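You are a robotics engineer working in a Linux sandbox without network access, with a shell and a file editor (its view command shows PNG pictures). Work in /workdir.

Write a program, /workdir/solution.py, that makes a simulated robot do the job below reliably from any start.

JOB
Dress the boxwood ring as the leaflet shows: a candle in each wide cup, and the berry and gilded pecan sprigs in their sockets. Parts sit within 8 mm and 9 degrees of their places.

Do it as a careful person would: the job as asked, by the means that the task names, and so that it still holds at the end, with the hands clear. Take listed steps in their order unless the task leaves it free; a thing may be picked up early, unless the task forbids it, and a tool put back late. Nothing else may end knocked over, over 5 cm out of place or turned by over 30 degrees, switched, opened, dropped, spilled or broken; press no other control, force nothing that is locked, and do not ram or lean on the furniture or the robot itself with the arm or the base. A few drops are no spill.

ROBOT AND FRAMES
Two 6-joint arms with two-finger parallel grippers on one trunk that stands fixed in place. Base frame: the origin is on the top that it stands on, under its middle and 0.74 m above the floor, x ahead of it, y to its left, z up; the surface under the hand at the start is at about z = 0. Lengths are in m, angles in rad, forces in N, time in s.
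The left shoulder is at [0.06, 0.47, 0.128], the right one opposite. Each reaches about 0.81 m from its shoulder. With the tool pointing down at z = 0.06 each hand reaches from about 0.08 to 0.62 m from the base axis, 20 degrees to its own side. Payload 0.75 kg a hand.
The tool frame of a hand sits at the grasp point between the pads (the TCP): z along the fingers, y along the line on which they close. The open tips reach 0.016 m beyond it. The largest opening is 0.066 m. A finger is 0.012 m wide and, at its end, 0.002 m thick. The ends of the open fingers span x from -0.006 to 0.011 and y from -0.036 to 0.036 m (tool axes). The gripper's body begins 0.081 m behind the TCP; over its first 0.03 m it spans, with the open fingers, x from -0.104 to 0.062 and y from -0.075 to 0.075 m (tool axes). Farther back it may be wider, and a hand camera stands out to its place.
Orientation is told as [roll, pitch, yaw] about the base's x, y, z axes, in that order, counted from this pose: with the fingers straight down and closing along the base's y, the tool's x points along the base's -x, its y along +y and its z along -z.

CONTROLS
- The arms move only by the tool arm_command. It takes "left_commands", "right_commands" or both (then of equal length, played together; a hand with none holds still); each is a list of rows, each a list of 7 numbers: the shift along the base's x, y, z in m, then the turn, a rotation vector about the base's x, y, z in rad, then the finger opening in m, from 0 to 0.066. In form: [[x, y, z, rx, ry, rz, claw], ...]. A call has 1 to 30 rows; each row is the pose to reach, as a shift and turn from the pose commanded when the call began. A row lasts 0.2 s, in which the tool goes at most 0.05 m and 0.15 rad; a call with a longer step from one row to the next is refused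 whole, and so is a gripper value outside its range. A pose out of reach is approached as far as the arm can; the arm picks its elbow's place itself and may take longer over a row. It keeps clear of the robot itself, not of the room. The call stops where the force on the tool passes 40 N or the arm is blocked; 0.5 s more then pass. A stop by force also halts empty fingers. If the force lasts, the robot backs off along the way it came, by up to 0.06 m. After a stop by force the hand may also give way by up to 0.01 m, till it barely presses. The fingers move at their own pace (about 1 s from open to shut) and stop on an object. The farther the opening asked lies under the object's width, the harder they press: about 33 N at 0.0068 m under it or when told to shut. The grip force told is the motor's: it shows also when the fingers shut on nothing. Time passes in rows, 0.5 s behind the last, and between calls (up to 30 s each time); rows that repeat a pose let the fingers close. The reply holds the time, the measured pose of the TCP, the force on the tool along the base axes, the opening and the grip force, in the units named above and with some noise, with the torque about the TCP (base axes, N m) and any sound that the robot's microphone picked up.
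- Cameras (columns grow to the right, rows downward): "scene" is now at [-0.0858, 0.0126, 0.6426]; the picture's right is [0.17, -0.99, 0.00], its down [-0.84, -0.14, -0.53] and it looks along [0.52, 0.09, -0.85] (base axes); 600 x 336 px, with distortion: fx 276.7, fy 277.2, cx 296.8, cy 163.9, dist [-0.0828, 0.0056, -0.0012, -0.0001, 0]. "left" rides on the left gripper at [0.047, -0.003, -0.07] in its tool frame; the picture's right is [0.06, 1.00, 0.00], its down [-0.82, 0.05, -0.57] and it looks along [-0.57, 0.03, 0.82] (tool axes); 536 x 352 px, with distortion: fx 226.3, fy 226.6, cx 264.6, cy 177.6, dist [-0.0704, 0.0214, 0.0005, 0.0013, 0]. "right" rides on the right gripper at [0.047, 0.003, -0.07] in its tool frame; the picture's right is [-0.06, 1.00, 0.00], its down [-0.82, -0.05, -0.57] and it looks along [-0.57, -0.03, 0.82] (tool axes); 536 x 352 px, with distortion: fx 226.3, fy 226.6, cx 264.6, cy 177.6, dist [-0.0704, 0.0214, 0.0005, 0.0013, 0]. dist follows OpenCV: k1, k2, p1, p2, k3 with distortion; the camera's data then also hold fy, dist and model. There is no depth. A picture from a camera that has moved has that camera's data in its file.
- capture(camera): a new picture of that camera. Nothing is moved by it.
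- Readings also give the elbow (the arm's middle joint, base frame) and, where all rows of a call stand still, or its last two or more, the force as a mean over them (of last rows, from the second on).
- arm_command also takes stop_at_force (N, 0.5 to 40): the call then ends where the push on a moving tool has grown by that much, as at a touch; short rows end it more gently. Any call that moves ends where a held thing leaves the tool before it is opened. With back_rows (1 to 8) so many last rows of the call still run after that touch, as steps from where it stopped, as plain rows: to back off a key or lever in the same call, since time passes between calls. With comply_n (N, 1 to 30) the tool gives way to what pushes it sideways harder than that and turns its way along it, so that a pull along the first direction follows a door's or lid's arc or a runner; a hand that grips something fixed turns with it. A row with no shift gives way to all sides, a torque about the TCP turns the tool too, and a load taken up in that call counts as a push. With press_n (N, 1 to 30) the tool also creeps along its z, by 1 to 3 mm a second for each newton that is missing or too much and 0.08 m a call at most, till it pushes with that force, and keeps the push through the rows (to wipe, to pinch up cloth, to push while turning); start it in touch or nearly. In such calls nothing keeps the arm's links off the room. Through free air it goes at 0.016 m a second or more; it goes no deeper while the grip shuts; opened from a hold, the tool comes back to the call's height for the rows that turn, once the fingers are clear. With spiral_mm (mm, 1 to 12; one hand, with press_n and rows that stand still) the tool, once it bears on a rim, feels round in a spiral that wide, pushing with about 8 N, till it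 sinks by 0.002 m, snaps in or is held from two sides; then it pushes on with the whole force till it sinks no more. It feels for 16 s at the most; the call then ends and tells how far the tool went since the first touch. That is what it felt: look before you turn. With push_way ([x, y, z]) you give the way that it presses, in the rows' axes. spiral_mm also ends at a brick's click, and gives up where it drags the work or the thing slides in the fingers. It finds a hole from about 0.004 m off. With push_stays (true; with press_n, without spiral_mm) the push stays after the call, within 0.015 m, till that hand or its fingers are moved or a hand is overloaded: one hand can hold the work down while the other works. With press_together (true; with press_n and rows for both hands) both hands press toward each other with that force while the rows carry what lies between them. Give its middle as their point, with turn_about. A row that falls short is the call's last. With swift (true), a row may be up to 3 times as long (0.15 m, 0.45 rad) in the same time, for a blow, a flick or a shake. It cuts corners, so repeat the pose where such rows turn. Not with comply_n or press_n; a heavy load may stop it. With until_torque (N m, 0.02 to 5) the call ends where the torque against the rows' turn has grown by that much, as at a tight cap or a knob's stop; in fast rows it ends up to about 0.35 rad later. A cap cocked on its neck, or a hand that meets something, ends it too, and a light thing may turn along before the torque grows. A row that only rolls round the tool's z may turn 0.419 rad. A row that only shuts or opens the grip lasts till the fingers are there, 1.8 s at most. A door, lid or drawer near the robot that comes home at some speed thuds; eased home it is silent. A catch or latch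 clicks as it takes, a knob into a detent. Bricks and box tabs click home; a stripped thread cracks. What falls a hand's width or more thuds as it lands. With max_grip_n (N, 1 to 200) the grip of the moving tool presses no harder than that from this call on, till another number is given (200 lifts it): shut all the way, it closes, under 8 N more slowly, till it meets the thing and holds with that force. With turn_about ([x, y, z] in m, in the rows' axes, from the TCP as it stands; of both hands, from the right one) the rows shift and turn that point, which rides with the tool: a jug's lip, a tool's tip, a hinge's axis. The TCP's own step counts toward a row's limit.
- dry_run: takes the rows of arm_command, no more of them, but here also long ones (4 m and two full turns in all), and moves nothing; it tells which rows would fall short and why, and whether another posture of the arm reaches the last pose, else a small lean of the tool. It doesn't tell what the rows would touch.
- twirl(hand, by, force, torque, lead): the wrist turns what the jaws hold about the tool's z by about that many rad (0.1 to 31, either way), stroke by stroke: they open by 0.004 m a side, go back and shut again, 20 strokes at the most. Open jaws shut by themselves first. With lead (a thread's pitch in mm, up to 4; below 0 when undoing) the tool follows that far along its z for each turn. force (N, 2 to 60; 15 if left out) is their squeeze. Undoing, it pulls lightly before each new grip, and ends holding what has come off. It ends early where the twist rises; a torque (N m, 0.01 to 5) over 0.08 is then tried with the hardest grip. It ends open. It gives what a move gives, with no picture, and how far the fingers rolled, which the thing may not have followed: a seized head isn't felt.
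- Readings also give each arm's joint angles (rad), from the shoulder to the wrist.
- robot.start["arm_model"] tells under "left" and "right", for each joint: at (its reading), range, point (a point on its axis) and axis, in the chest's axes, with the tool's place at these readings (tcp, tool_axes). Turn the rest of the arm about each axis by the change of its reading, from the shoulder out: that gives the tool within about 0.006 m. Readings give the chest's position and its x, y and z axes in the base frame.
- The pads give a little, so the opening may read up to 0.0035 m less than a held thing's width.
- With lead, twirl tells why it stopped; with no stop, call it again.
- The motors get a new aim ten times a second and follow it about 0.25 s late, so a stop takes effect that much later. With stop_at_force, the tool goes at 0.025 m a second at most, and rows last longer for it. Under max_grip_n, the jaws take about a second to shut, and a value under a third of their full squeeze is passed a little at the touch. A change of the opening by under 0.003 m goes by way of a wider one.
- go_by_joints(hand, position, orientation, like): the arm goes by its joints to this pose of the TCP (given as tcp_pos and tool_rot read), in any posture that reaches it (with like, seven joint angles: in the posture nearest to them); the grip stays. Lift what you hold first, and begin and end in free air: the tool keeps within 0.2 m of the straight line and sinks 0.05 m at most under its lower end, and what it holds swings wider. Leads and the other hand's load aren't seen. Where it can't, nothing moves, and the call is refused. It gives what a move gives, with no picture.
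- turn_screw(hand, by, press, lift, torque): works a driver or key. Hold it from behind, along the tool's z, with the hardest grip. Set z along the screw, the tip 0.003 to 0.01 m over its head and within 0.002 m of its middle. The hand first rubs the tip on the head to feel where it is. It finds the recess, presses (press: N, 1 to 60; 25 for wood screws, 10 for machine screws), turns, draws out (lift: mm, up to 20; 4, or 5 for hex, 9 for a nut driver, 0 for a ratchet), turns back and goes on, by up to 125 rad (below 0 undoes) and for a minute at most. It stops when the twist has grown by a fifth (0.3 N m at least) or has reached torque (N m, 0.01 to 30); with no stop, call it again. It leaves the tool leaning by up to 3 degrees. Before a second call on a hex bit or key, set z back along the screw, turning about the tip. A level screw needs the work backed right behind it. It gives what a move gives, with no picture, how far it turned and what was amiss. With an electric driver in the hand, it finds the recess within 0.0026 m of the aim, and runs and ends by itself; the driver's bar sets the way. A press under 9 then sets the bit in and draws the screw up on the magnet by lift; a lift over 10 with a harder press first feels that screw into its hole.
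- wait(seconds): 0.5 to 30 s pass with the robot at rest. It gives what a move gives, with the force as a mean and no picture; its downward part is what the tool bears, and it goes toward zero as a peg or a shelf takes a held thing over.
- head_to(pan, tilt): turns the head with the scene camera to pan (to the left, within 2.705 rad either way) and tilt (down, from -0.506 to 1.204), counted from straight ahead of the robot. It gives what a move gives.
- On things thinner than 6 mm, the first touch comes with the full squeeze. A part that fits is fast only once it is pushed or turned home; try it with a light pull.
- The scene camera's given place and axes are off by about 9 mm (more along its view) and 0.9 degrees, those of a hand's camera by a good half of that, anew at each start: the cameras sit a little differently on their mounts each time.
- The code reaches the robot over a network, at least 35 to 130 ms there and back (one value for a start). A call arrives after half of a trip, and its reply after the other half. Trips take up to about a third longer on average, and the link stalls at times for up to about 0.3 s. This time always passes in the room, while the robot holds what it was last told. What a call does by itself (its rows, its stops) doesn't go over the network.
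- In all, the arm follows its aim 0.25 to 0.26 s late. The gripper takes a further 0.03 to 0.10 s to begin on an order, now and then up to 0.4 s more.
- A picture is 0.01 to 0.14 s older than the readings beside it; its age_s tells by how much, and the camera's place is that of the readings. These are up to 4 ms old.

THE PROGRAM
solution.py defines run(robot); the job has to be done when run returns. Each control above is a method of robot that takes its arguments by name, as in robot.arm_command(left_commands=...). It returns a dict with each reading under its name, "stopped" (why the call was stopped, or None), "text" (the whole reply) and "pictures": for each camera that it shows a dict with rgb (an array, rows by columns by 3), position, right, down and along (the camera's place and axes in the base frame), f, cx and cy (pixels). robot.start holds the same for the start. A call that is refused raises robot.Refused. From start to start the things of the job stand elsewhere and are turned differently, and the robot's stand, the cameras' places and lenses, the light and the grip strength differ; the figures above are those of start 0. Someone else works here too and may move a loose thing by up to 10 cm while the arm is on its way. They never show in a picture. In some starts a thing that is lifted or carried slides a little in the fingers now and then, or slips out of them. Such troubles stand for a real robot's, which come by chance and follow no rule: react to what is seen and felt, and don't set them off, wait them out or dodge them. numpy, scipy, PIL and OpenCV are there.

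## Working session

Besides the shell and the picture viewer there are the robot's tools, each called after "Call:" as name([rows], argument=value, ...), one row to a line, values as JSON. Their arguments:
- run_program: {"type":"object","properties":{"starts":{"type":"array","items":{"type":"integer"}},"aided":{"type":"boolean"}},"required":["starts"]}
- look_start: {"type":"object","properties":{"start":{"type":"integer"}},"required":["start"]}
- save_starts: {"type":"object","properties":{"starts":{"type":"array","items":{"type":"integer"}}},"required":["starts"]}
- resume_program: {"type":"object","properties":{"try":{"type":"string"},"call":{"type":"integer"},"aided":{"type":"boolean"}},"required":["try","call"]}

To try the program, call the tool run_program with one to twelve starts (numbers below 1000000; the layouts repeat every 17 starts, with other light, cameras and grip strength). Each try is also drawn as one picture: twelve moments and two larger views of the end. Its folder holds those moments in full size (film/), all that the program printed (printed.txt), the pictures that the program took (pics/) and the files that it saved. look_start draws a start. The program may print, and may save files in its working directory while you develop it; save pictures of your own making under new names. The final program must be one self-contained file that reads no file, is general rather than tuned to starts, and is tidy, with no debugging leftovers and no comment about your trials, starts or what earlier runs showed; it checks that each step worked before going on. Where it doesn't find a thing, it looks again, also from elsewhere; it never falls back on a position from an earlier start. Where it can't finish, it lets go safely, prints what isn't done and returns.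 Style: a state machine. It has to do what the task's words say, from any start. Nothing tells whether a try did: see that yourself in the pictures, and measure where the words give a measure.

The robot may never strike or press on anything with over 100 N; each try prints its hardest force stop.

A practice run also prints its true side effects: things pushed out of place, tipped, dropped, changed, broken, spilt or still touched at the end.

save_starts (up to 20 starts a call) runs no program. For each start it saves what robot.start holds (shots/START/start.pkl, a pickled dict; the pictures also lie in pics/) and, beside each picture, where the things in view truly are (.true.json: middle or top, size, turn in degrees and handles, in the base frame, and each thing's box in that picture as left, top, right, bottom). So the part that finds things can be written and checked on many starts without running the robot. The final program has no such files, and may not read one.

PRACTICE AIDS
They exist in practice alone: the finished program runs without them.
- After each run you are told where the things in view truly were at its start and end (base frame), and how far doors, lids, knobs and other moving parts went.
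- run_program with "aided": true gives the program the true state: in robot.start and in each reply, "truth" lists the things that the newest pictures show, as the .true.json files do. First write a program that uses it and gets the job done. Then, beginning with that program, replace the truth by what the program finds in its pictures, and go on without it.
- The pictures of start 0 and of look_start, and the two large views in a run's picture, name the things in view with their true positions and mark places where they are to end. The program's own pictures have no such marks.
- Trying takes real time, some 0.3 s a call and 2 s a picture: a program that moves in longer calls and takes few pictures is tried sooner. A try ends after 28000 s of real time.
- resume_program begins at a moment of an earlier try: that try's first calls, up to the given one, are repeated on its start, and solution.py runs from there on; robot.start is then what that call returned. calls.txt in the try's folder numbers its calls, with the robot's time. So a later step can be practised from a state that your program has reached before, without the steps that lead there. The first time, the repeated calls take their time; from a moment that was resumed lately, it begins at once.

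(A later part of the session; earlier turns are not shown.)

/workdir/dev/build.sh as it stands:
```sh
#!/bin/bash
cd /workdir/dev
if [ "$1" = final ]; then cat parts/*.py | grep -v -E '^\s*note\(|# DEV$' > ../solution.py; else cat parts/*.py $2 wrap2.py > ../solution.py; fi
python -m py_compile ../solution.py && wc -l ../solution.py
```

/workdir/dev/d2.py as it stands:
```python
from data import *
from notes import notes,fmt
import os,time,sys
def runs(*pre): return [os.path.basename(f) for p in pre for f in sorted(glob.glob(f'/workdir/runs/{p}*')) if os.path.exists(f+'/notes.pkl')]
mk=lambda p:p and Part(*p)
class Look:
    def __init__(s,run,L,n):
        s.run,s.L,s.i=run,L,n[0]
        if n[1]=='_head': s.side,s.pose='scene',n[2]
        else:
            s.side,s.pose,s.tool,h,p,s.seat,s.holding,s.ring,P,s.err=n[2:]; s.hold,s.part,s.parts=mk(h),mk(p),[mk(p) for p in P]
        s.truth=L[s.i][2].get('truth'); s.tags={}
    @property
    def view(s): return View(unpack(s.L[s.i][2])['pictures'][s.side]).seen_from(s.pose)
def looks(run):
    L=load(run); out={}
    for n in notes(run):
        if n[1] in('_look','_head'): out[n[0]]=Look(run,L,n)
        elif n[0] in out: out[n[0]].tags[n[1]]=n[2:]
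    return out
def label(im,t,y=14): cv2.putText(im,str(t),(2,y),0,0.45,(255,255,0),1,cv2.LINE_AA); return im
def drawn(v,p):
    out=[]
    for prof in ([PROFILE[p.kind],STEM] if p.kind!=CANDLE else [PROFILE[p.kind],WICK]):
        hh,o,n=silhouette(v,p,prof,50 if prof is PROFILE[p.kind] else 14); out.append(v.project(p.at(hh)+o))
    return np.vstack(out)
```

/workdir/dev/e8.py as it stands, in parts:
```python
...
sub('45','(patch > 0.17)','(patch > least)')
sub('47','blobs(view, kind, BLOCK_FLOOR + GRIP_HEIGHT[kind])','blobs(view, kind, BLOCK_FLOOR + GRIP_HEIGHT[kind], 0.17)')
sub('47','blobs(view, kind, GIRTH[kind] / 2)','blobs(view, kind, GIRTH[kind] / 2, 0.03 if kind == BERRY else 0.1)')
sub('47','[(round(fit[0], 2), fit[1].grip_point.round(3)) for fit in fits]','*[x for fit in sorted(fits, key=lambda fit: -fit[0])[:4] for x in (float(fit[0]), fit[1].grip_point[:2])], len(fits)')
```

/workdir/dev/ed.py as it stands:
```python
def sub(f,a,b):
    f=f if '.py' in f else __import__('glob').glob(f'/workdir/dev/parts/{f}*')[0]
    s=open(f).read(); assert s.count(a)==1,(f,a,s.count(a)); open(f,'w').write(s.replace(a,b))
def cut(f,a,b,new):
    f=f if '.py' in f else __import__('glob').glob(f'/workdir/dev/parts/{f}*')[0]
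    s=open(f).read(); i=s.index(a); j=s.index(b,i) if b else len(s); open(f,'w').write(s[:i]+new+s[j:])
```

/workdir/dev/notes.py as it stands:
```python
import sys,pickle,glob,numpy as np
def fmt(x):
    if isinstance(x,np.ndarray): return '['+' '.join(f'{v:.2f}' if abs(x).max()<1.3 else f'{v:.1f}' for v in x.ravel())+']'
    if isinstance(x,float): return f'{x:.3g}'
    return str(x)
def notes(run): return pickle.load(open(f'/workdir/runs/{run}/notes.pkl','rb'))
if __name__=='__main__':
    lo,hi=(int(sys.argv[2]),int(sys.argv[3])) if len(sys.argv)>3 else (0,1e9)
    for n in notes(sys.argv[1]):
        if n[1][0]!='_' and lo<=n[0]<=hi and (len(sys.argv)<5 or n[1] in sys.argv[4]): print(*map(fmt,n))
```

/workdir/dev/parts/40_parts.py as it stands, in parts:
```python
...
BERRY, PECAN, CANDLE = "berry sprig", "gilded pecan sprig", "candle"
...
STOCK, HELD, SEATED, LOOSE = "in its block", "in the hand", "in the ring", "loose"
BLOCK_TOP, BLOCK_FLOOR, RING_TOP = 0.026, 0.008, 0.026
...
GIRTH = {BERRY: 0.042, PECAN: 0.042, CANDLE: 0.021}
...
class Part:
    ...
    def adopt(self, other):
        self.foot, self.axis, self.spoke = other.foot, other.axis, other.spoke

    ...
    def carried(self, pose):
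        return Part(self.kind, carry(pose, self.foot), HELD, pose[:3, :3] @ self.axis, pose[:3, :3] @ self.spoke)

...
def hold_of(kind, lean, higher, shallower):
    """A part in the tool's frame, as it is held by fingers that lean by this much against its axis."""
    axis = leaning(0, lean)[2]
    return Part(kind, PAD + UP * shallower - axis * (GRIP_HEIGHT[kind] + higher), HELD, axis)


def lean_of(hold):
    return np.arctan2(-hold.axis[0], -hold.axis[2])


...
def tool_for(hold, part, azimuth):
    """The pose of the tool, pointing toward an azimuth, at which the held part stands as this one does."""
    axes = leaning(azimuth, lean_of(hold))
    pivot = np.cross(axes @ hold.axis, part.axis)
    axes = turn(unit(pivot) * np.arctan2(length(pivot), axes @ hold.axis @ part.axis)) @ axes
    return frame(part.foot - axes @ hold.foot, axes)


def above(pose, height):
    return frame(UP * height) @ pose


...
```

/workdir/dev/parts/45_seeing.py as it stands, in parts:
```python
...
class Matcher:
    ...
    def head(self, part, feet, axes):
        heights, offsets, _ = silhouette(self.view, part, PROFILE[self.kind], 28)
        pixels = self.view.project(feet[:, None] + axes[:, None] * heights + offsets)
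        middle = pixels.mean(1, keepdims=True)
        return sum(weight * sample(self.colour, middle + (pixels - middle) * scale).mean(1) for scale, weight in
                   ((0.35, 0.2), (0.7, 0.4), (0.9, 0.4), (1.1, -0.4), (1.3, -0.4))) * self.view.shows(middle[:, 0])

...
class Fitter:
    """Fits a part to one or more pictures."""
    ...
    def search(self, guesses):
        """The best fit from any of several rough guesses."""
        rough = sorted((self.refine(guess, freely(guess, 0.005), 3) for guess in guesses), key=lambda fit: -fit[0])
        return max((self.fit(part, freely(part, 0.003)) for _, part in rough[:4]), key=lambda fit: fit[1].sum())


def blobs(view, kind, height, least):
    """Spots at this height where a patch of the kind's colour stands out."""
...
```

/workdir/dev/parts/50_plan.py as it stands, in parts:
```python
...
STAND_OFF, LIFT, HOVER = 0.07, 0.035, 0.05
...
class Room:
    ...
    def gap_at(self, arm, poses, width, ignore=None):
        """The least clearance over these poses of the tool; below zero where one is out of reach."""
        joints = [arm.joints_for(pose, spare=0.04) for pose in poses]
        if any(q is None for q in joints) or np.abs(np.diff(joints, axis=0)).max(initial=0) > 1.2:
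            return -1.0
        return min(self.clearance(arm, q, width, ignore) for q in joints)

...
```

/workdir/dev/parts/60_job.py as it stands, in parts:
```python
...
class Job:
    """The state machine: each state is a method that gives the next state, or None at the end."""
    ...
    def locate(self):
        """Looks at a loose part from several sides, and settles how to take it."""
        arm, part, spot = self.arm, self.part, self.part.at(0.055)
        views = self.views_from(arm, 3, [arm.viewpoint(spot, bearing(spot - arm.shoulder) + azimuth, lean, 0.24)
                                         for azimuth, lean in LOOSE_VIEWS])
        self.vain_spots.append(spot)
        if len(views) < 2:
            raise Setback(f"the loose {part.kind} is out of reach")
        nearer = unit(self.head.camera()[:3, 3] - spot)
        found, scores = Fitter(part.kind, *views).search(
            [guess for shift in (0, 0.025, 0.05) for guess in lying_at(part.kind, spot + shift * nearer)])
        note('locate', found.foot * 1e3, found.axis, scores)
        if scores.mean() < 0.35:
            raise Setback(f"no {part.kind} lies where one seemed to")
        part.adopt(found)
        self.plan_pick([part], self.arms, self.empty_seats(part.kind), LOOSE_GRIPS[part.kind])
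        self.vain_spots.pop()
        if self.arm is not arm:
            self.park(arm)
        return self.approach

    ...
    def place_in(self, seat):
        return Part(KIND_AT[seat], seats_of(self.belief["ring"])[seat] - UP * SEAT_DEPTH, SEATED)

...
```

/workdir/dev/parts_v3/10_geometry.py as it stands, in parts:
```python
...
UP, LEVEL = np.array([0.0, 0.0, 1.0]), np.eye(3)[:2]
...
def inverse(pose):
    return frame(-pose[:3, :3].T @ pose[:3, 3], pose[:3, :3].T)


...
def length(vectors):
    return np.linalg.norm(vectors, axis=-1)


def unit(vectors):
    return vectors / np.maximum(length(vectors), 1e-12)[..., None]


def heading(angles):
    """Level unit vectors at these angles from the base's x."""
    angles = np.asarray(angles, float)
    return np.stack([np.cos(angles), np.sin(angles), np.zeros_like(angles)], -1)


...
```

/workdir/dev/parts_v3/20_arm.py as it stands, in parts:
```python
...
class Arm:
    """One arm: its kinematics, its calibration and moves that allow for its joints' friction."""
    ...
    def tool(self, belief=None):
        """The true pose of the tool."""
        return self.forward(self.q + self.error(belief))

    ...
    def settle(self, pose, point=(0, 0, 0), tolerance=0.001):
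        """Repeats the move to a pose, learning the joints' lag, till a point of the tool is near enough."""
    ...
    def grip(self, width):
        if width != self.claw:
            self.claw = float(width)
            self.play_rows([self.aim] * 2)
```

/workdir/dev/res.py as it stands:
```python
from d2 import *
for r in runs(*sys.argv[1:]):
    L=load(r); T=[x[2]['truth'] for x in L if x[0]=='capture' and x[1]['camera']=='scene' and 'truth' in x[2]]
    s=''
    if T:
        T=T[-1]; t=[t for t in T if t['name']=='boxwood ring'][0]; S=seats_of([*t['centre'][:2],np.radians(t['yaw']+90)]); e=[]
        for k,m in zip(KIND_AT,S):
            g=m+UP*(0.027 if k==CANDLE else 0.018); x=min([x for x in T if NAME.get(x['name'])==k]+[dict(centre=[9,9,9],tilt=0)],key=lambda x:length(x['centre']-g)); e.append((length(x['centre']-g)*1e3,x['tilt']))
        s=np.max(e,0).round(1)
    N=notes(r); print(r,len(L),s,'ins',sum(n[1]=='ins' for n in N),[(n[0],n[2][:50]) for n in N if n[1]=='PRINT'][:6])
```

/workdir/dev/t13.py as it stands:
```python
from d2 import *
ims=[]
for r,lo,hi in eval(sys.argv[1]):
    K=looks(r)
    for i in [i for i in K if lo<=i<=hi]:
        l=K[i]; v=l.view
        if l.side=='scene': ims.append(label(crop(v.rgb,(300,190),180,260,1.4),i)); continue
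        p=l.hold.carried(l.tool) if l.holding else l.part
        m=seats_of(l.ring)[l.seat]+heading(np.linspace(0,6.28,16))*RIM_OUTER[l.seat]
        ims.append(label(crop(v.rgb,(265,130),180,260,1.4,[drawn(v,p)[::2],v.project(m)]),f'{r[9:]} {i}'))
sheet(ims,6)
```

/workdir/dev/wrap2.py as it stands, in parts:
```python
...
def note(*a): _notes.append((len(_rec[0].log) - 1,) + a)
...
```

```bash
cd /workdir/dev; cat > e9.py <<'E'
from ed import *
cut('60','''        nearer = unit(self.head''','''        note('locate\'''','''        blob = min(loose_blobs(views[0], part.kind), key=lambda each: length(each - spot), default=spot)
        spots = [blob, blob + BLOCK_TOP * unit(views[0].eye - blob), spot + 0.02 * unit(self.head.told[:3, 3] - spot)]
        found, scores = Fitter(part.kind, *views).search([guess for at in spots for guess in lying_at(part.kind, at)])
''')
sub('47','''def lying_at''','''def loose_blobs(view, kind):
    """Spots on the table with some of the kind's colour; a berry sprig may show little of it past its leaves."""
    return blobs(view, kind, GIRTH[kind] / 2, 0.025 if kind == BERRY else 0.1)


def lying_at''')
sub('47','blobs(view, kind, GIRTH[kind] / 2, 0.03 if kind == BERRY else 0.1) if','loose_blobs(view, kind) if')
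sub('47','if merit > 0.25]','if merit > 0.12]')
sub('50','''        for slope, spot, way in itertools.product((0, 0.4, 0.8), spots[np.argsort(-bare)[:12]], np.arange(-3, 3, 0.5)):''','''        spots = spots[np.argsort(0.1 * length(spots) - bare)[:12]]
        for slope, spot, way in itertools.product((0, 0.4, 0.8), spots, np.arange(-3, 3, 0.5)):''')
E
python e9.py; cat > faults.py <<'E'

# ---- development faults: wrong holds, drops and wrong beliefs
_rng = [None]; _plan = []; _drop = [None]; _now = [None]
_inspect, _grasp, _carry, _play = Job.inspect, Job.grasp, Job.carry_over, Arm.play_rows
def inspect(s):
    if _rng[0] is None:
        _rng[0] = np.random.default_rng(int(s.robot.start['pictures']['scene']['rgb'].sum()))
        _plan.extend(_rng[0].permutation(['turn', 'turn', 'drop', 'early', 'ring', 'block', 'none', 'none', 'none']))
    r = _rng[0]
    _now[0] = _plan.pop() if _plan and s.part.place == STOCK else 'none'
    if _now[0] == 'block':
        d = heading(r.uniform(0, 6.28)) * r.uniform(0.02, 0.06); note('FAULT block', d); f = s.part.foot
        for p in s.room.parts:
            if p.place == STOCK and length(p.foot - f) < 0.2: p.foot = p.foot + d
    return _inspect(s)
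def grasp(s):
    r = _rng[0]; k = s.part.kind; f = _now[0]; _now[0] = None
    if f == 'turn':
        for _ in range(20):
            d = r.choice([-1, -1, 1]) * r.uniform(0.15, 0.45); h = r.uniform(-0.002, 0.005)
            pose = tool_for(hold_of(k, lean_of(s.hold) + d, h, 0), s.part, s.pick_azimuth)
            if s.room.gap_at(s.arm, [pose, above(pose, LIFT)], s.arm.claw, s.part) > 0.004 and length((s.part.foot - s.arm.shoulder)[:2]) > 0.17:
                s.arm.settle(pose); t = s.part.carried(inverse(s.arm.tool())); note('FAULT turn', k[0], t.foot * 1e3, lean_of(t))
                s.part.adopt(s.hold.carried(s.arm.tool())); break
    if f in ('drop', 'early', 'ring'): _drop[0] = f
    return _grasp(s)
def carry_over(s):
    r = _rng[0]; f = _drop[0]; _drop[0] = None
    if f == 'drop': _drop[0] = r.uniform(0.2, 1)
    if f == 'early': _drop[0] = r.uniform(0.0, 0.2)
    if f == 'ring':
        d = heading(r.uniform(0, 6.28)) * r.uniform(0.015, 0.08) + UP * r.uniform(-0.3, 0.3); note('FAULT ring', d)
        s.belief.mean[s.belief.slots['ring']] += d
        s.room.parts = [p for p in s.room.parts if p.place != SEATED] + [s.place_in(i) for i in s.seated]
    return _carry(s)
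def play_rows(s, aims, **o):
    if isinstance(_drop[0], float):
        n = max(1, int(len(aims) * _drop[0])); _drop[0] = None
        _play(s, aims[:n]); s.grip(s.width + 0.012); s.grip(0); note('FAULT drop', s.tool()[:3, 3])
        return _play(s, aims[n:])
    return _play(s, aims, **o)
Job.inspect, Job.grasp, Job.carry_over, Arm.play_rows = inspect, grasp, carry_over, play_rows
E
./build.sh dev faults.py
```

```text
1683 ../solution.py
```

Call:
run_program(starts=[4,5,7,8,9,11,12,13], aided=true)

```text
start 4: the program ran to its end; ended at 1237 s after 744 calls; force stops 0; side effects: none; picture: runs/025_start4/film.png
truly, at the start (base frame, m): boxwood ring middle [0.241, 0.004, 0.023], turned -102.0 degrees; berry sprig middle [0.236, -0.241, 0.046], turned -86.0 degrees; berry sprig middle [0.241, -0.315, 0.046], turned -86.0 degrees; berry sprig middle [0.246, -0.389, 0.046], turned -86.0 degrees; gilded pecan sprig middle [0.309, -0.236, 0.046], turned -86.0 degrees; gilded pecan sprig middle [0.315, -0.31, 0.046], turned -86.0 degrees; gilded pecan sprig middle [0.32, -0.383, 0.046], turned -86.0 degrees; short candle middle [0.292, 0.337, 0.055], turned -68.0 degrees; short candle middle [0.317, 0.274, 0.055], turned -68.0 degrees; short candle middle [0.342, 0.21, 0.055], turned -68.0 degrees; sprig block middle [0.278, -0.312, 0.013], turned -86.0 degrees; candle block middle [0.317, 0.274, 0.013], turned -68.0 degrees; candle ring leaflet middle [0.542, -0.007, 0.133], turned -87.0 degrees
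truly, at the end (base frame, m): boxwood ring middle [0.241, 0.004, 0.023], turned -102.0 degrees; berry sprig middle [0.316, 0.041, 0.064], turned -91.0 degrees; berry sprig middle [0.167, 0.048, 0.064], turned -64.0 degrees; berry sprig middle [0.237, -0.081, 0.064], turned -99.0 degrees; gilded pecan sprig middle [0.295, -0.064, 0.064], turned -95.0 degrees; gilded pecan sprig middle [0.156, -0.009, 0.064], turned -14.0 degrees; gilded pecan sprig middle [0.274, 0.083, 0.064], turned 34.0 degrees; short candle middle [0.324, -0.014, 0.073], turned -92.0 degrees; short candle middle [0.183, -0.059, 0.073], turned -36.0 degrees; short candle middle [0.215, 0.085, 0.073], turned -77.0 degrees; sprig block middle [0.277, -0.313, 0.013], turned -86.0 degrees; candle block middle [0.316, 0.274, 0.013], turned -68.0 degrees
325 carry_over: a pose is beyond the right arm's reach
379 carry_over: a pose is beyond the right arm's reach
433 carry_over: the gilded pecan sprig has slipped out
463 lay_down: the gilded pecan sprig had to be laid down
608 carry_over: the candle has slipped out
633 carry_over: the seat is not in view
673 inspect: the candle is not where it was

start 5: the program ran to its end; ended at 974 s after 562 calls; force stops 0; side effects: none; picture: runs/025_start5/film.png
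truly, at the start (base frame, m): boxwood ring middle [0.282, 0.012, 0.023], turned -87.0 degrees; berry sprig middle [0.181, -0.224, 0.046], turned -68.0 degrees; berry sprig middle [0.209, -0.292, 0.046], turned -68.0 degrees; berry sprig middle [0.237, -0.361, 0.046], turned -68.0 degrees; gilded pecan sprig middle [0.249, -0.196, 0.046], turned -68.0 degrees; gilded pecan sprig middle [0.277, -0.264, 0.046], turned -68.0 degrees; gilded pecan sprig middle [0.305, -0.332, 0.046], turned -68.0 degrees; short candle middle [0.234, 0.338, 0.055], turned -113.0 degrees; short candle middle [0.208, 0.275, 0.055], turned -113.0 degrees; short candle middle [0.181, 0.213, 0.055], turned -113.0 degrees; candle ring leaflet middle [0.528, -0.059, 0.133], turned -88.0 degrees; sprig block middle [0.243, -0.278, 0.013], turned -68.0 degrees; candle block middle [0.208, 0.275, 0.013], turned -113.0 degrees
truly, at the end (base frame, m): boxwood ring middle [0.282, 0.012, 0.023], turned -87.0 degrees; berry sprig middle [0.345, 0.072, 0.064], turned -94.0 degrees; berry sprig middle [0.299, -0.072, 0.064], turned -93.0 degrees; berry sprig middle [0.2, 0.034, 0.064], turned -81.0 degrees; gilded pecan sprig middle [0.35, -0.038, 0.064], turned -91.0 degrees; gilded pecan sprig middle [0.205, -0.02, 0.064], turned 79.0 degrees; gilded pecan sprig middle [0.293, 0.097, 0.064], turned -54.0 degrees; short candle middle [0.244, -0.064, 0.073], turned -90.0 degrees; short candle middle [0.235, 0.082, 0.073], turned -38.0 degrees; short candle middle [0.368, 0.017, 0.073], turned -159.0 degrees; sprig block middle [0.242, -0.279, 0.013], turned -67.0 degrees; candle block middle [0.207, 0.276, 0.013], turned -113.0 degrees; candle ring leaflet middle [0.528, -0.059, 0.133], turned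 -88.0 degrees
97 carry_over: the berry sprig has slipped out
124 lay_down: the berry sprig had to be laid down
149 carry_over: the seat is not in view
184 choose: no berry sprig is in view
329 carry_over: the gilded pecan sprig has slipped out
369 lay_down: the gilded pecan sprig had to be laid down

start 7: the program ran to its end; ended at 1466 s after 617 calls; force stops 0; side effects: none; picture: runs/025_start7/film.png
truly, at the start (base frame, m): boxwood ring middle [0.239, 0.045, 0.023], turned -80.0 degrees; berry sprig middle [0.261, -0.147, 0.046], turned -88.0 degrees; berry sprig middle [0.263, -0.221, 0.046], turned -88.0 degrees; berry sprig middle [0.266, -0.295, 0.046], turned -88.0 degrees; gilded pecan sprig middle [0.335, -0.144, 0.046], turned -88.0 degrees; gilded pecan sprig middle [0.337, -0.218, 0.046], turned -88.0 degrees; gilded pecan sprig middle [0.34, -0.292, 0.046], turned -88.0 degrees; short candle middle [0.401, 0.38, 0.055], turned -121.0 degrees; short candle middle [0.366, 0.322, 0.055], turned -121.0 degrees; short candle middle [0.33, 0.264, 0.055], turned -121.0 degrees; sprig block middle [0.3, -0.219, 0.013], turned -88.0 degrees; candle ring leaflet middle [0.573, 0.098, 0.133], turned -89.0 degrees; candle block middle [0.366, 0.322, 0.013], turned -121.0 degrees
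truly, at the end (base frame, m): boxwood ring middle [0.239, 0.045, 0.023], turned -80.0 degrees; berry sprig middle [0.266, -0.034, 0.064], turned -81.0 degrees; berry sprig middle [0.293, 0.108, 0.064], turned -70.0 degrees; berry sprig middle [0.155, 0.061, 0.064], turned -50.0 degrees; gilded pecan sprig middle [0.165, 0.002, 0.064], turned -173.0 degrees; gilded pecan sprig middle [0.314, 0.003, 0.064], turned -92.0 degrees; gilded pecan sprig middle [0.237, 0.13, 0.064], turned -96.0 degrees; short candle middle [0.21, -0.035, 0.073], turned -160.0 degrees; short candle middle [0.076, 0.21, 0.011], turned 97.0 degrees; short candle middle [0.33, 0.264, 0.055], turned -121.0 degrees; candle block middle [0.365, 0.323, 0.013], turned -121.0 degrees; sprig block middle [0.301, -0.219, 0.013], turned -88.0 degrees; cracker bridge middle [0.145, -0.69, 0.012], turned -84.0 degrees; candle ring leaflet middle [0.573, 0.098, 0.133], turned -89.0 degrees
128 carry_over: the seat is not in view
306 carry_over: the gilded pecan sprig has slipped out
325 approach: the fingers do not get round the gilded pecan sprig
342 approach: the fingers do not get round the gilded pecan sprig
359 approach: the fingers do not get round the gilded pecan sprig
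376 approach: the fingers do not get round the gilded pecan sprig
393 approach: the fingers do not get round the gilded pecan sprig
410 approach: the fingers do not get round the gilded pecan sprig
427 approach: the fingers do not get round the gilded pecan sprig
444 approach: the fingers do not get round the gilded pecan sprig
461 approach: the fingers do not get round the gilded pecan sprig
580 carry_over: the candle has slipped out
612 lay_down: the candle had to be laid down
617 Not done: 2 of 3 seats lack their candle.

start 8: the program ran to its end; ended at 1138 s after 657 calls; force stops 1, the hardest at 40 N; side effects: none; picture: runs/025_start8/film.png
truly, at the start (base frame, m): boxwood ring middle [0.244, -0.029, 0.023], turned -92.0 degrees; berry sprig middle [0.195, -0.223, 0.046], turned -87.0 degrees; berry sprig middle [0.199, -0.297, 0.046], turned -87.0 degrees; berry sprig middle [0.203, -0.371, 0.046], turned -87.0 degrees; gilded pecan sprig middle [0.269, -0.219, 0.046], turned -87.0 degrees; gilded pecan sprig middle [0.273, -0.293, 0.046], turned -87.0 degrees; gilded pecan sprig middle [0.277, -0.367, 0.046], turned -87.0 degrees; short candle middle [0.209, 0.304, 0.055], turned -67.0 degrees; short candle middle [0.236, 0.241, 0.055], turned -67.0 degrees; short candle middle [0.263, 0.179, 0.055], turned -67.0 degrees; candle ring leaflet middle [0.503, -0.038, 0.133], turned -88.0 degrees; sprig block middle [0.236, -0.295, 0.013], turned -87.0 degrees; candle block middle [0.236, 0.241, 0.013], turned -67.0 degrees
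truly, at the end (base frame, m): boxwood ring middle [0.244, -0.03, 0.023], turned -91.0 degrees; berry sprig middle [0.311, 0.021, 0.064], turned -115.0 degrees; berry sprig middle [0.168, 0.002, 0.064], turned -20.0 degrees; berry sprig middle [0.256, -0.112, 0.064], turned 12.0 degrees; gilded pecan sprig middle [0.309, -0.085, 0.064], turned -103.0 degrees; gilded pecan sprig middle [0.161, -0.058, 0.064], turned 38.0 degrees; gilded pecan sprig middle [0.261, 0.053, 0.064], turned -124.0 degrees; short candle middle [0.204, 0.045, 0.073], turned -15.0 degrees; short candle middle [0.2, -0.103, 0.073], turned -171.0 degrees; short candle middle [0.329, -0.031, 0.073], turned 26.0 degrees; sprig block middle [0.235, -0.296, 0.013], turned -87.0 degrees; candle block middle [0.235, 0.243, 0.013], turned -67.0 degrees; candle ring leaflet middle [0.503, -0.038, 0.133], turned -88.0 degrees
60 carry_over: the berry sprig has slipped out
89 lay_down: the berry sprig had to be laid down
358 carry_over: the gilded pecan sprig has slipped out
391 grasp: the right arm stopped: stopped in row 1 (right hand): the force on the tool passed its limit at 40 N (the readings are from after the stop); the commanded pose is now the measured one
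464 carry_over: the seat is not in view
481 lay_down: the candle had to be laid down

start 9: the program ran to its end; ended at 623 s after 379 calls; force stops 0; side effects: none; picture: runs/025_start9/film.png
truly, at the start (base frame, m): boxwood ring middle [0.21, -0.009, 0.023], turned -96.0 degrees; berry sprig middle [0.288, -0.232, 0.046], turned -86.0 degrees; berry sprig middle [0.293, -0.305, 0.046], turned -86.0 degrees; berry sprig middle [0.298, -0.379, 0.046], turned -86.0 degrees; gilded pecan sprig middle [0.361, -0.226, 0.046], turned -86.0 degrees; gilded pecan sprig middle [0.367, -0.3, 0.046], turned -86.0 degrees; gilded pecan sprig middle [0.372, -0.374, 0.046], turned -86.0 degrees; short candle middle [0.336, 0.327, 0.055], turned -71.0 degrees; short candle middle [0.358, 0.263, 0.055], turned -71.0 degrees; short candle middle [0.38, 0.199, 0.055], turned -71.0 degrees; candle ring leaflet middle [0.575, 0.061, 0.133], turned -90.0 degrees; candle block middle [0.358, 0.263, 0.013], turned -71.0 degrees; sprig block middle [0.33, -0.303, 0.013], turned -86.0 degrees
truly, at the end (base frame, m): boxwood ring middle [0.21, -0.009, 0.023], turned -96.0 degrees; berry sprig middle [0.214, -0.093, 0.064], turned -64.0 degrees; berry sprig middle [0.134, 0.029, 0.064], turned -40.0 degrees; berry sprig middle [0.28, 0.036, 0.064], turned -41.0 degrees; gilded pecan sprig middle [0.435, -0.418, 0.019], turned -9.0 degrees; gilded pecan sprig middle [0.236, -0.154, 0.019], turned 107.0 degrees; gilded pecan sprig middle [0.237, 0.073, 0.064], turned -103.0 degrees; short candle middle [0.336, 0.327, 0.055], turned -71.0 degrees; short candle middle [0.358, 0.263, 0.055], turned -71.0 degrees; short candle middle [0.38, 0.199, 0.055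], turned -71.0 degrees; sprig block middle [0.331, -0.303, 0.013], turned -86.0 degrees; candle block middle [0.358, 0.263, 0.013], turned -71.0 degrees
128 carry_over: the seat is not in view
225 carry_over: the gilded pecan sprig has slipped out
250 carry_over: the gilded pecan sprig has slipped out
264 approach: the gilded pecan sprig is not where it was
277 approach: the gilded pecan sprig is not where it was
286 inspect: the gilded pecan sprig is not where it was
297 approach: the gilded pecan sprig is not where it was
308 approach: the gilded pecan sprig is not where it was
321 approach: the gilded pecan sprig is not where it was
334 approach: the gilded pecan sprig is not where it was
345 approach: the gilded pecan sprig is not where it was
354 inspect: the gilded pecan sprig is not where it was
365 approach: the gilded pecan sprig is not where it was
374 inspect: the gilded pecan sprig is not where it was
379 Not done: 2 of 3 seats lack their gilded pecan sprig.
379 Not done: 3 of 3 seats lack their candle.

start 11: the program ran to its end; ended at 926 s after 603 calls; force stops 0; side effects: none; picture: runs/025_start11/film.png
truly, at the start (base frame, m): boxwood ring middle [0.228, -0.014, 0.023], turned -100.0 degrees; berry sprig middle [0.251, -0.251, 0.046], turned -68.0 degrees; berry sprig middle [0.279, -0.319, 0.046], turned -68.0 degrees; berry sprig middle [0.307, -0.388, 0.046], turned -68.0 degrees; gilded pecan sprig middle [0.319, -0.223, 0.046], turned -68.0 degrees; gilded pecan sprig middle [0.347, -0.291, 0.046], turned -68.0 degrees; gilded pecan sprig middle [0.376, -0.36, 0.046], turned -68.0 degrees; short candle middle [0.156, 0.319, 0.055], turned -86.0 degrees; short candle middle [0.161, 0.251, 0.055], turned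 -86.0 degrees; short candle middle [0.166, 0.183, 0.055], turned -86.0 degrees; sprig block middle [0.313, -0.305, 0.013], turned -68.0 degrees; candle block middle [0.161, 0.251, 0.013], turned -86.0 degrees
truly, at the end (base frame, m): boxwood ring middle [0.228, -0.014, 0.023], turned -100.0 degrees; berry sprig middle [0.228, -0.099, 0.064], turned -51.0 degrees; berry sprig middle [0.154, 0.028, 0.064], turned -37.0 degrees; berry sprig middle [0.301, 0.029, 0.064], turned -19.0 degrees; gilded pecan sprig middle [0.144, -0.029, 0.064], turned -31.0 degrees; gilded pecan sprig middle [0.283, -0.079, 0.064], turned 41.0 degrees; gilded pecan sprig middle [0.258, 0.066, 0.064], turned 2.0 degrees; short candle middle [0.199, 0.066, 0.073], turned 125.0 degrees; short candle middle [0.311, -0.029, 0.073], turned -163.0 degrees; short candle middle [0.174, -0.079, 0.073], turned -118.0 degrees; sprig block middle [0.315, -0.305, 0.013], turned -67.0 degrees; candle block middle [0.161, 0.252, 0.013], turned -86.0 degrees
60 carry_over: the berry sprig has slipped out
93 lay_down: the berry sprig had to be laid down
165 carry_over: the berry sprig has slipped out
305 insert: the gilded pecan sprig does not go into its seat
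505 carry_over: the seat is not in view

start 12: the program ran to its end; ended at 840 s after 495 calls; force stops 0; side effects: none; picture: runs/025_start12/film.png
truly, at the start (base frame, m): boxwood ring middle [0.209, -0.008, 0.023], turned -77.0 degrees; berry sprig middle [0.322, -0.21, 0.046], turned -92.0 degrees; berry sprig middle [0.32, -0.284, 0.046], turned -92.0 degrees; berry sprig middle [0.317, -0.358, 0.046], turned -92.0 degrees; gilded pecan sprig middle [0.396, -0.212, 0.046], turned -92.0 degrees; gilded pecan sprig middle [0.394, -0.286, 0.046], turned -92.0 degrees; gilded pecan sprig middle [0.391, -0.36, 0.046], turned -92.0 degrees; short candle middle [0.236, 0.349, 0.055], turned -66.0 degrees; short candle middle [0.264, 0.287, 0.055], turned -66.0 degrees; short candle middle [0.292, 0.225, 0.055], turned -66.0 degrees; sprig block middle [0.357, -0.285, 0.013], turned -92.0 degrees; candle ring leaflet middle [0.559, 0.105, 0.133], turned -87.0 degrees; candle block middle [0.264, 0.287, 0.013], turned -66.0 degrees
truly, at the end (base frame, m): boxwood ring middle [0.209, -0.008, 0.023], turned -77.0 degrees; berry sprig middle [0.241, -0.085, 0.064], turned -48.0 degrees; berry sprig middle [0.125, 0.003, 0.064], turned -45.0 degrees; berry sprig middle [0.258, 0.06, 0.064], turned -46.0 degrees; gilded pecan sprig middle [0.206, 0.077, 0.064], turned -111.0 degrees; gilded pecan sprig middle [0.19, 0.217, 0.019], turned 0.0 degrees; gilded pecan sprig middle [0.215, -0.041, 0.029], turned 81.0 degrees; short candle middle [0.236, 0.349, 0.055], turned -66.0 degrees; short candle middle [0.264, 0.287, 0.055], turned -66.0 degrees; short candle middle [0.292, 0.225, 0.055], turned -66.0 degrees; sprig block middle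 [0.357, -0.285, 0.013], turned -92.0 degrees; candle block middle [0.264, 0.287, 0.013], turned -66.0 degrees; candle ring leaflet middle [0.559, 0.105, 0.133], turned -87.0 degrees
76 inspect: the berry sprig is not where it was
101 carry_over: the seat is not in view
152 carry_over: the berry sprig has slipped out
193 lay_down: the berry sprig had to be laid down
291 verify: the gilded pecan sprig does not stand in its seat
354 verify: the gilded pecan sprig does not stand in its seat
398 approach: the gilded pecan sprig is not where it was
411 approach: the gilded pecan sprig is not where it was
424 approach: the gilded pecan sprig is not where it was
437 approach: the gilded pecan sprig is not where it was
450 approach: the gilded pecan sprig is not where it was
463 approach: the gilded pecan sprig is not where it was
477 approach: the gilded pecan sprig is not where it was
490 approach: the gilded pecan sprig is not where it was
495 Not done: 2 of 3 seats lack their gilded pecan sprig.
495 Not done: 3 of 3 seats lack their candle.

start 13: the program ran to its end; ended at 624 s after 353 calls; force stops 1, the hardest at 47 N; side effects: none; picture: runs/025_start13/film.png
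truly, at the start (base frame, m): boxwood ring middle [0.256, 0.032, 0.023], turned -89.0 degrees; berry sprig middle [0.2, -0.221, 0.046], turned -101.0 degrees; berry sprig middle [0.186, -0.294, 0.046], turned -101.0 degrees; berry sprig middle [0.172, -0.366, 0.046], turned -101.0 degrees; gilded pecan sprig middle [0.273, -0.235, 0.046], turned -101.0 degrees; gilded pecan sprig middle [0.259, -0.307, 0.046], turned -101.0 degrees; gilded pecan sprig middle [0.245, -0.38, 0.046], turned -101.0 degrees; short candle middle [0.22, 0.378, 0.055], turned -78.0 degrees; short candle middle [0.235, 0.311, 0.055], turned -78.0 degrees; short candle middle [0.249, 0.245, 0.055], turned -78.0 degrees; candle ring leaflet middle [0.57, -0.018, 0.133], turned -93.0 degrees; sprig block middle [0.223, -0.3, 0.013], turned -101.0 degrees; candle block middle [0.235, 0.311, 0.013], turned -78.0 degrees
truly, at the end (base frame, m): boxwood ring middle [0.256, 0.032, 0.023], turned -89.0 degrees; berry sprig middle [0.246, -0.262, 0.064], turned -135.0 degrees; berry sprig middle [0.32, 0.086, 0.064], turned -107.0 degrees; berry sprig middle [0.176, 0.06, 0.064], turned 62.0 degrees; gilded pecan sprig middle [0.275, -0.234, 0.046], turned -100.0 degrees; gilded pecan sprig middle [0.259, -0.307, 0.046], turned -101.0 degrees; gilded pecan sprig middle [0.245, -0.38, 0.046], turned -101.0 degrees; short candle middle [0.22, 0.378, 0.055], turned -78.0 degrees; short candle middle [0.235, 0.311, 0.055], turned -78.0 degrees; short candle middle [0.249, 0.245, 0.055], turned -78.0 degrees; candle block middle [0.235, 0.311, 0.013], turned -78.0 degrees; sprig block middle [0.222, -0.301, 0.013], turned -101.0 degrees
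87 carry_over: the berry sprig has slipped out
110 approach: the berry sprig is not where it was
125 approach: the berry sprig is not where it was
144 approach: the right arm stopped: stopped in row 4 (right hand): the force on the tool passed its limit at 47 N (the readings are from after the stop); the commanded pose is now the measured one
163 approach: the berry sprig is not where it was
182 approach: the berry sprig is not where it was
307 choose: there is no free way to take a berry sprig
313 choose: there is no free way to take a berry sprig
319 choose: there is no free way to take a berry sprig
325 choose: there is no free way to take a berry sprig
331 choose: there is no free way to take a berry sprig
337 choose: there is no free way to take a berry sprig
343 choose: there is no free way to take a berry sprig
349 choose: there is no free way to take a berry sprig
353 Not done: 1 of 3 seats lack their berry sprig.
353 Not done: 3 of 3 seats lack their gilded pecan sprig.
353 Not done: 3 of 3 seats lack their candle.
```

```bash
cd /workdir/dev; python res.py 025 | cut -c1-36; sed -i 's/n\[1\] in sys.argv\[4\]/n[1].split()[0] in sys.argv[4].split(",")/' notes.py; T=FAULT,gauge,lay,loose,locate,plan,part; echo 7; python notes.py 025_start7 300 326 $T; echo 9; python notes.py 025_start9 218 290 $T; echo 12; python notes.py 025_start12 355 399 $T; echo 13; python notes.py 025_start13 80 145 $T;  python notes.py 025_start13 183 200 $T,stock
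```

```text
025_start11 604 [0.9 4. ] ins 37 [(6
025_start12 496 [332.8 119. ] ins 22
025_start13 354 [350.5   5. ] ins 7 
025_start4 745 [2.9 5. ] ins 43 [(20
025_start5 563 [2.9 5. ] ins 30 [(97
025_start7 618 [147.4  90. ] ins 25 
025_start8 658 [3.7 6. ] ins 33 [(60
025_start9 380 [354.  87.] ins 12 [(
7
304 FAULT drop [0.34 -0.14 0.14]
314 loose 0.519 [0.20 -0.20] 1
320 locate [238.0 -159.6 14.3] [-0.55 -0.83 0.08] [0.55 0.93]
321 plan right 5 26.2 0.76 62.3 [-89.2]
324 part [1.7 1.6 0.3] [0.64 0.91] [239.7 -158.0 14.6]
9
223 FAULT drop [0.31 -0.11 0.17]
234 plan right 8 47.8 0.52 57 [38.9]
236 part [6.9 -0.9 -0.5] [1.02 1.02] [369.8 -226.5 7.5]
236 plan right 8 47.8 0.52 57 [38.2]
238 part [-0.18 -0.32 0.58] [1.04 1.04] [369.7 -226.8 8.0]
240 part [-1.9 -1.4 1.0] [0.98 0.98] [367.8 -228.2 9.0]
242 part [-0.70 -0.54 0.01] [1.00 1.00] [367.1 -228.7 9.0]
248 FAULT drop [0.37 -0.23 0.13]
258 plan right 8 47.8 0.52 57 [66.6]
260 part [-0.8 -34.9 -0.2] [0.45 0.45] [199.3 -181.3 7.8]
260 plan right 8 47.8 0.52 57 [64.3]
262 part [3.2 -6.2 -0.1] [0.48 0.48] [202.5 -187.5 7.8]
264 part [0.1 -7.9 0.4] [0.38 0.38] [202.6 -195.4 8.2]
271 plan right 8 47.8 0.52 57 [66.6]
273 part [3.9 -32.0 0.2] [0.49 0.49] [203.9 -178.7 8.2]
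273 plan right 8 47.8 0.52 57 [63.7]
275 part [3.1 -7.9 0.2] [0.48 0.48] [207.0 -186.7 8.4]
277 part [-1.5 -7.5 -1.1] [0.40 0.40] [205.4 -194.1 7.3]
284 plan right 8 47.8 0.52 57 [66.6]
286 part [7.5 -34.5 -0.0] [0.40 0.40] [207.6 -181.0 8.0]
12
361 plan right 2 51.6 0.52 57 [36.7]
363 part [-1.7 5.6 -0.4] [1.02 1.02] [392.8 -215.4 7.6]
363 plan right 2 51.6 0.52 57 [37.4]
365 part [-0.78 -0.91 0.08] [1.04 1.04] [392.0 -216.3 7.7]
367 part [-0.08 0.29 0.07] [0.99 0.99] [391.9 -216.0 7.7]
369 part [-0.11 0.18 -0.68] [1.02 1.02] [391.8 -215.8 7.1]
392 plan right 8 47.9 0.52 57 [48.6]
394 part [-1.5 -12.7 0.3] [0.50 0.50] [167.1 173.4 8.3]
394 plan right 8 47.9 0.52 57 [40.5]
396 part [-1.9 -1.2 -0.7] [0.50 0.50] [165.2 172.2 7.5]
398 part [-2.3 -2.6 -0.9] [0.40 0.40] [163.0 169.6 6.6]
13
85 FAULT drop [0.22 -0.19 0.12]
95 loose 0.273 [0.27 -0.29] 1
101 locate [171.5 -291.5 11.0] [0.43 0.01 0.90] [0.19 0.69]
102 plan right 1 24.5 0.76 57 [66.0]
104 part [4.3 -1.9 0.2] [0.18 0.71] [175.8 -293.4 11.2]
106 part [-1.8 -0.1 0.6] [0.12 0.74] [174.0 -293.4 11.8]
110 part [-4.2 0.7 1.6] [0.20 0.55] [169.8 -292.7 13.4]
117 loose 0.277 [0.27 -0.28] 1
123 locate [187.6 -312.0 12.1] [0.16 0.37 0.92] [0.31 0.63]
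123 plan right 1 27.1 0.76 57 [75.1]
125 part [-1.7 -0.3 -0.5] [0.03 0.81] [185.9 -312.4 11.6]
132 loose 0.276 [0.27 -0.29] 1
138 locate [189.9 -272.0 6.8] [0.12 -0.32 0.94] [0.15 0.68]
138 plan right 1 26.3 0.76 57 [-103.3]
140 part [-2.2 -2.6 0.6] [0.13 0.85] [187.7 -274.6 7.5]
143 part [1.3 -2.5 0.0] [0.17 0.74] [189.0 -277.1 7.5]
189 stock b 2 3
189 stock g 3 3
189 stock c 3 3
189 loose 0.261 [0.26 -0.28] 1
195 locate [188.9 -313.3 13.1] [0.15 0.39 0.91] [0.31 0.61]
195 plan right 1 26.6 0.76 57 [74.5]
197 part [-0.9 -1.7 -0.0] [0.04 0.84] [188.0 -315.0 13.1]
199 part [2.3 -1.4 0.8] [0.13 0.80] [190.3 -316.4 13.9]
```

```bash
cd /workdir/dev; python t13.py "[('025_start7',316,324),('025_start9',256,264),('025_start12',392,398),('025_start13',96,110),('025_start13',307,307)]"
```

```text
(no output)
```

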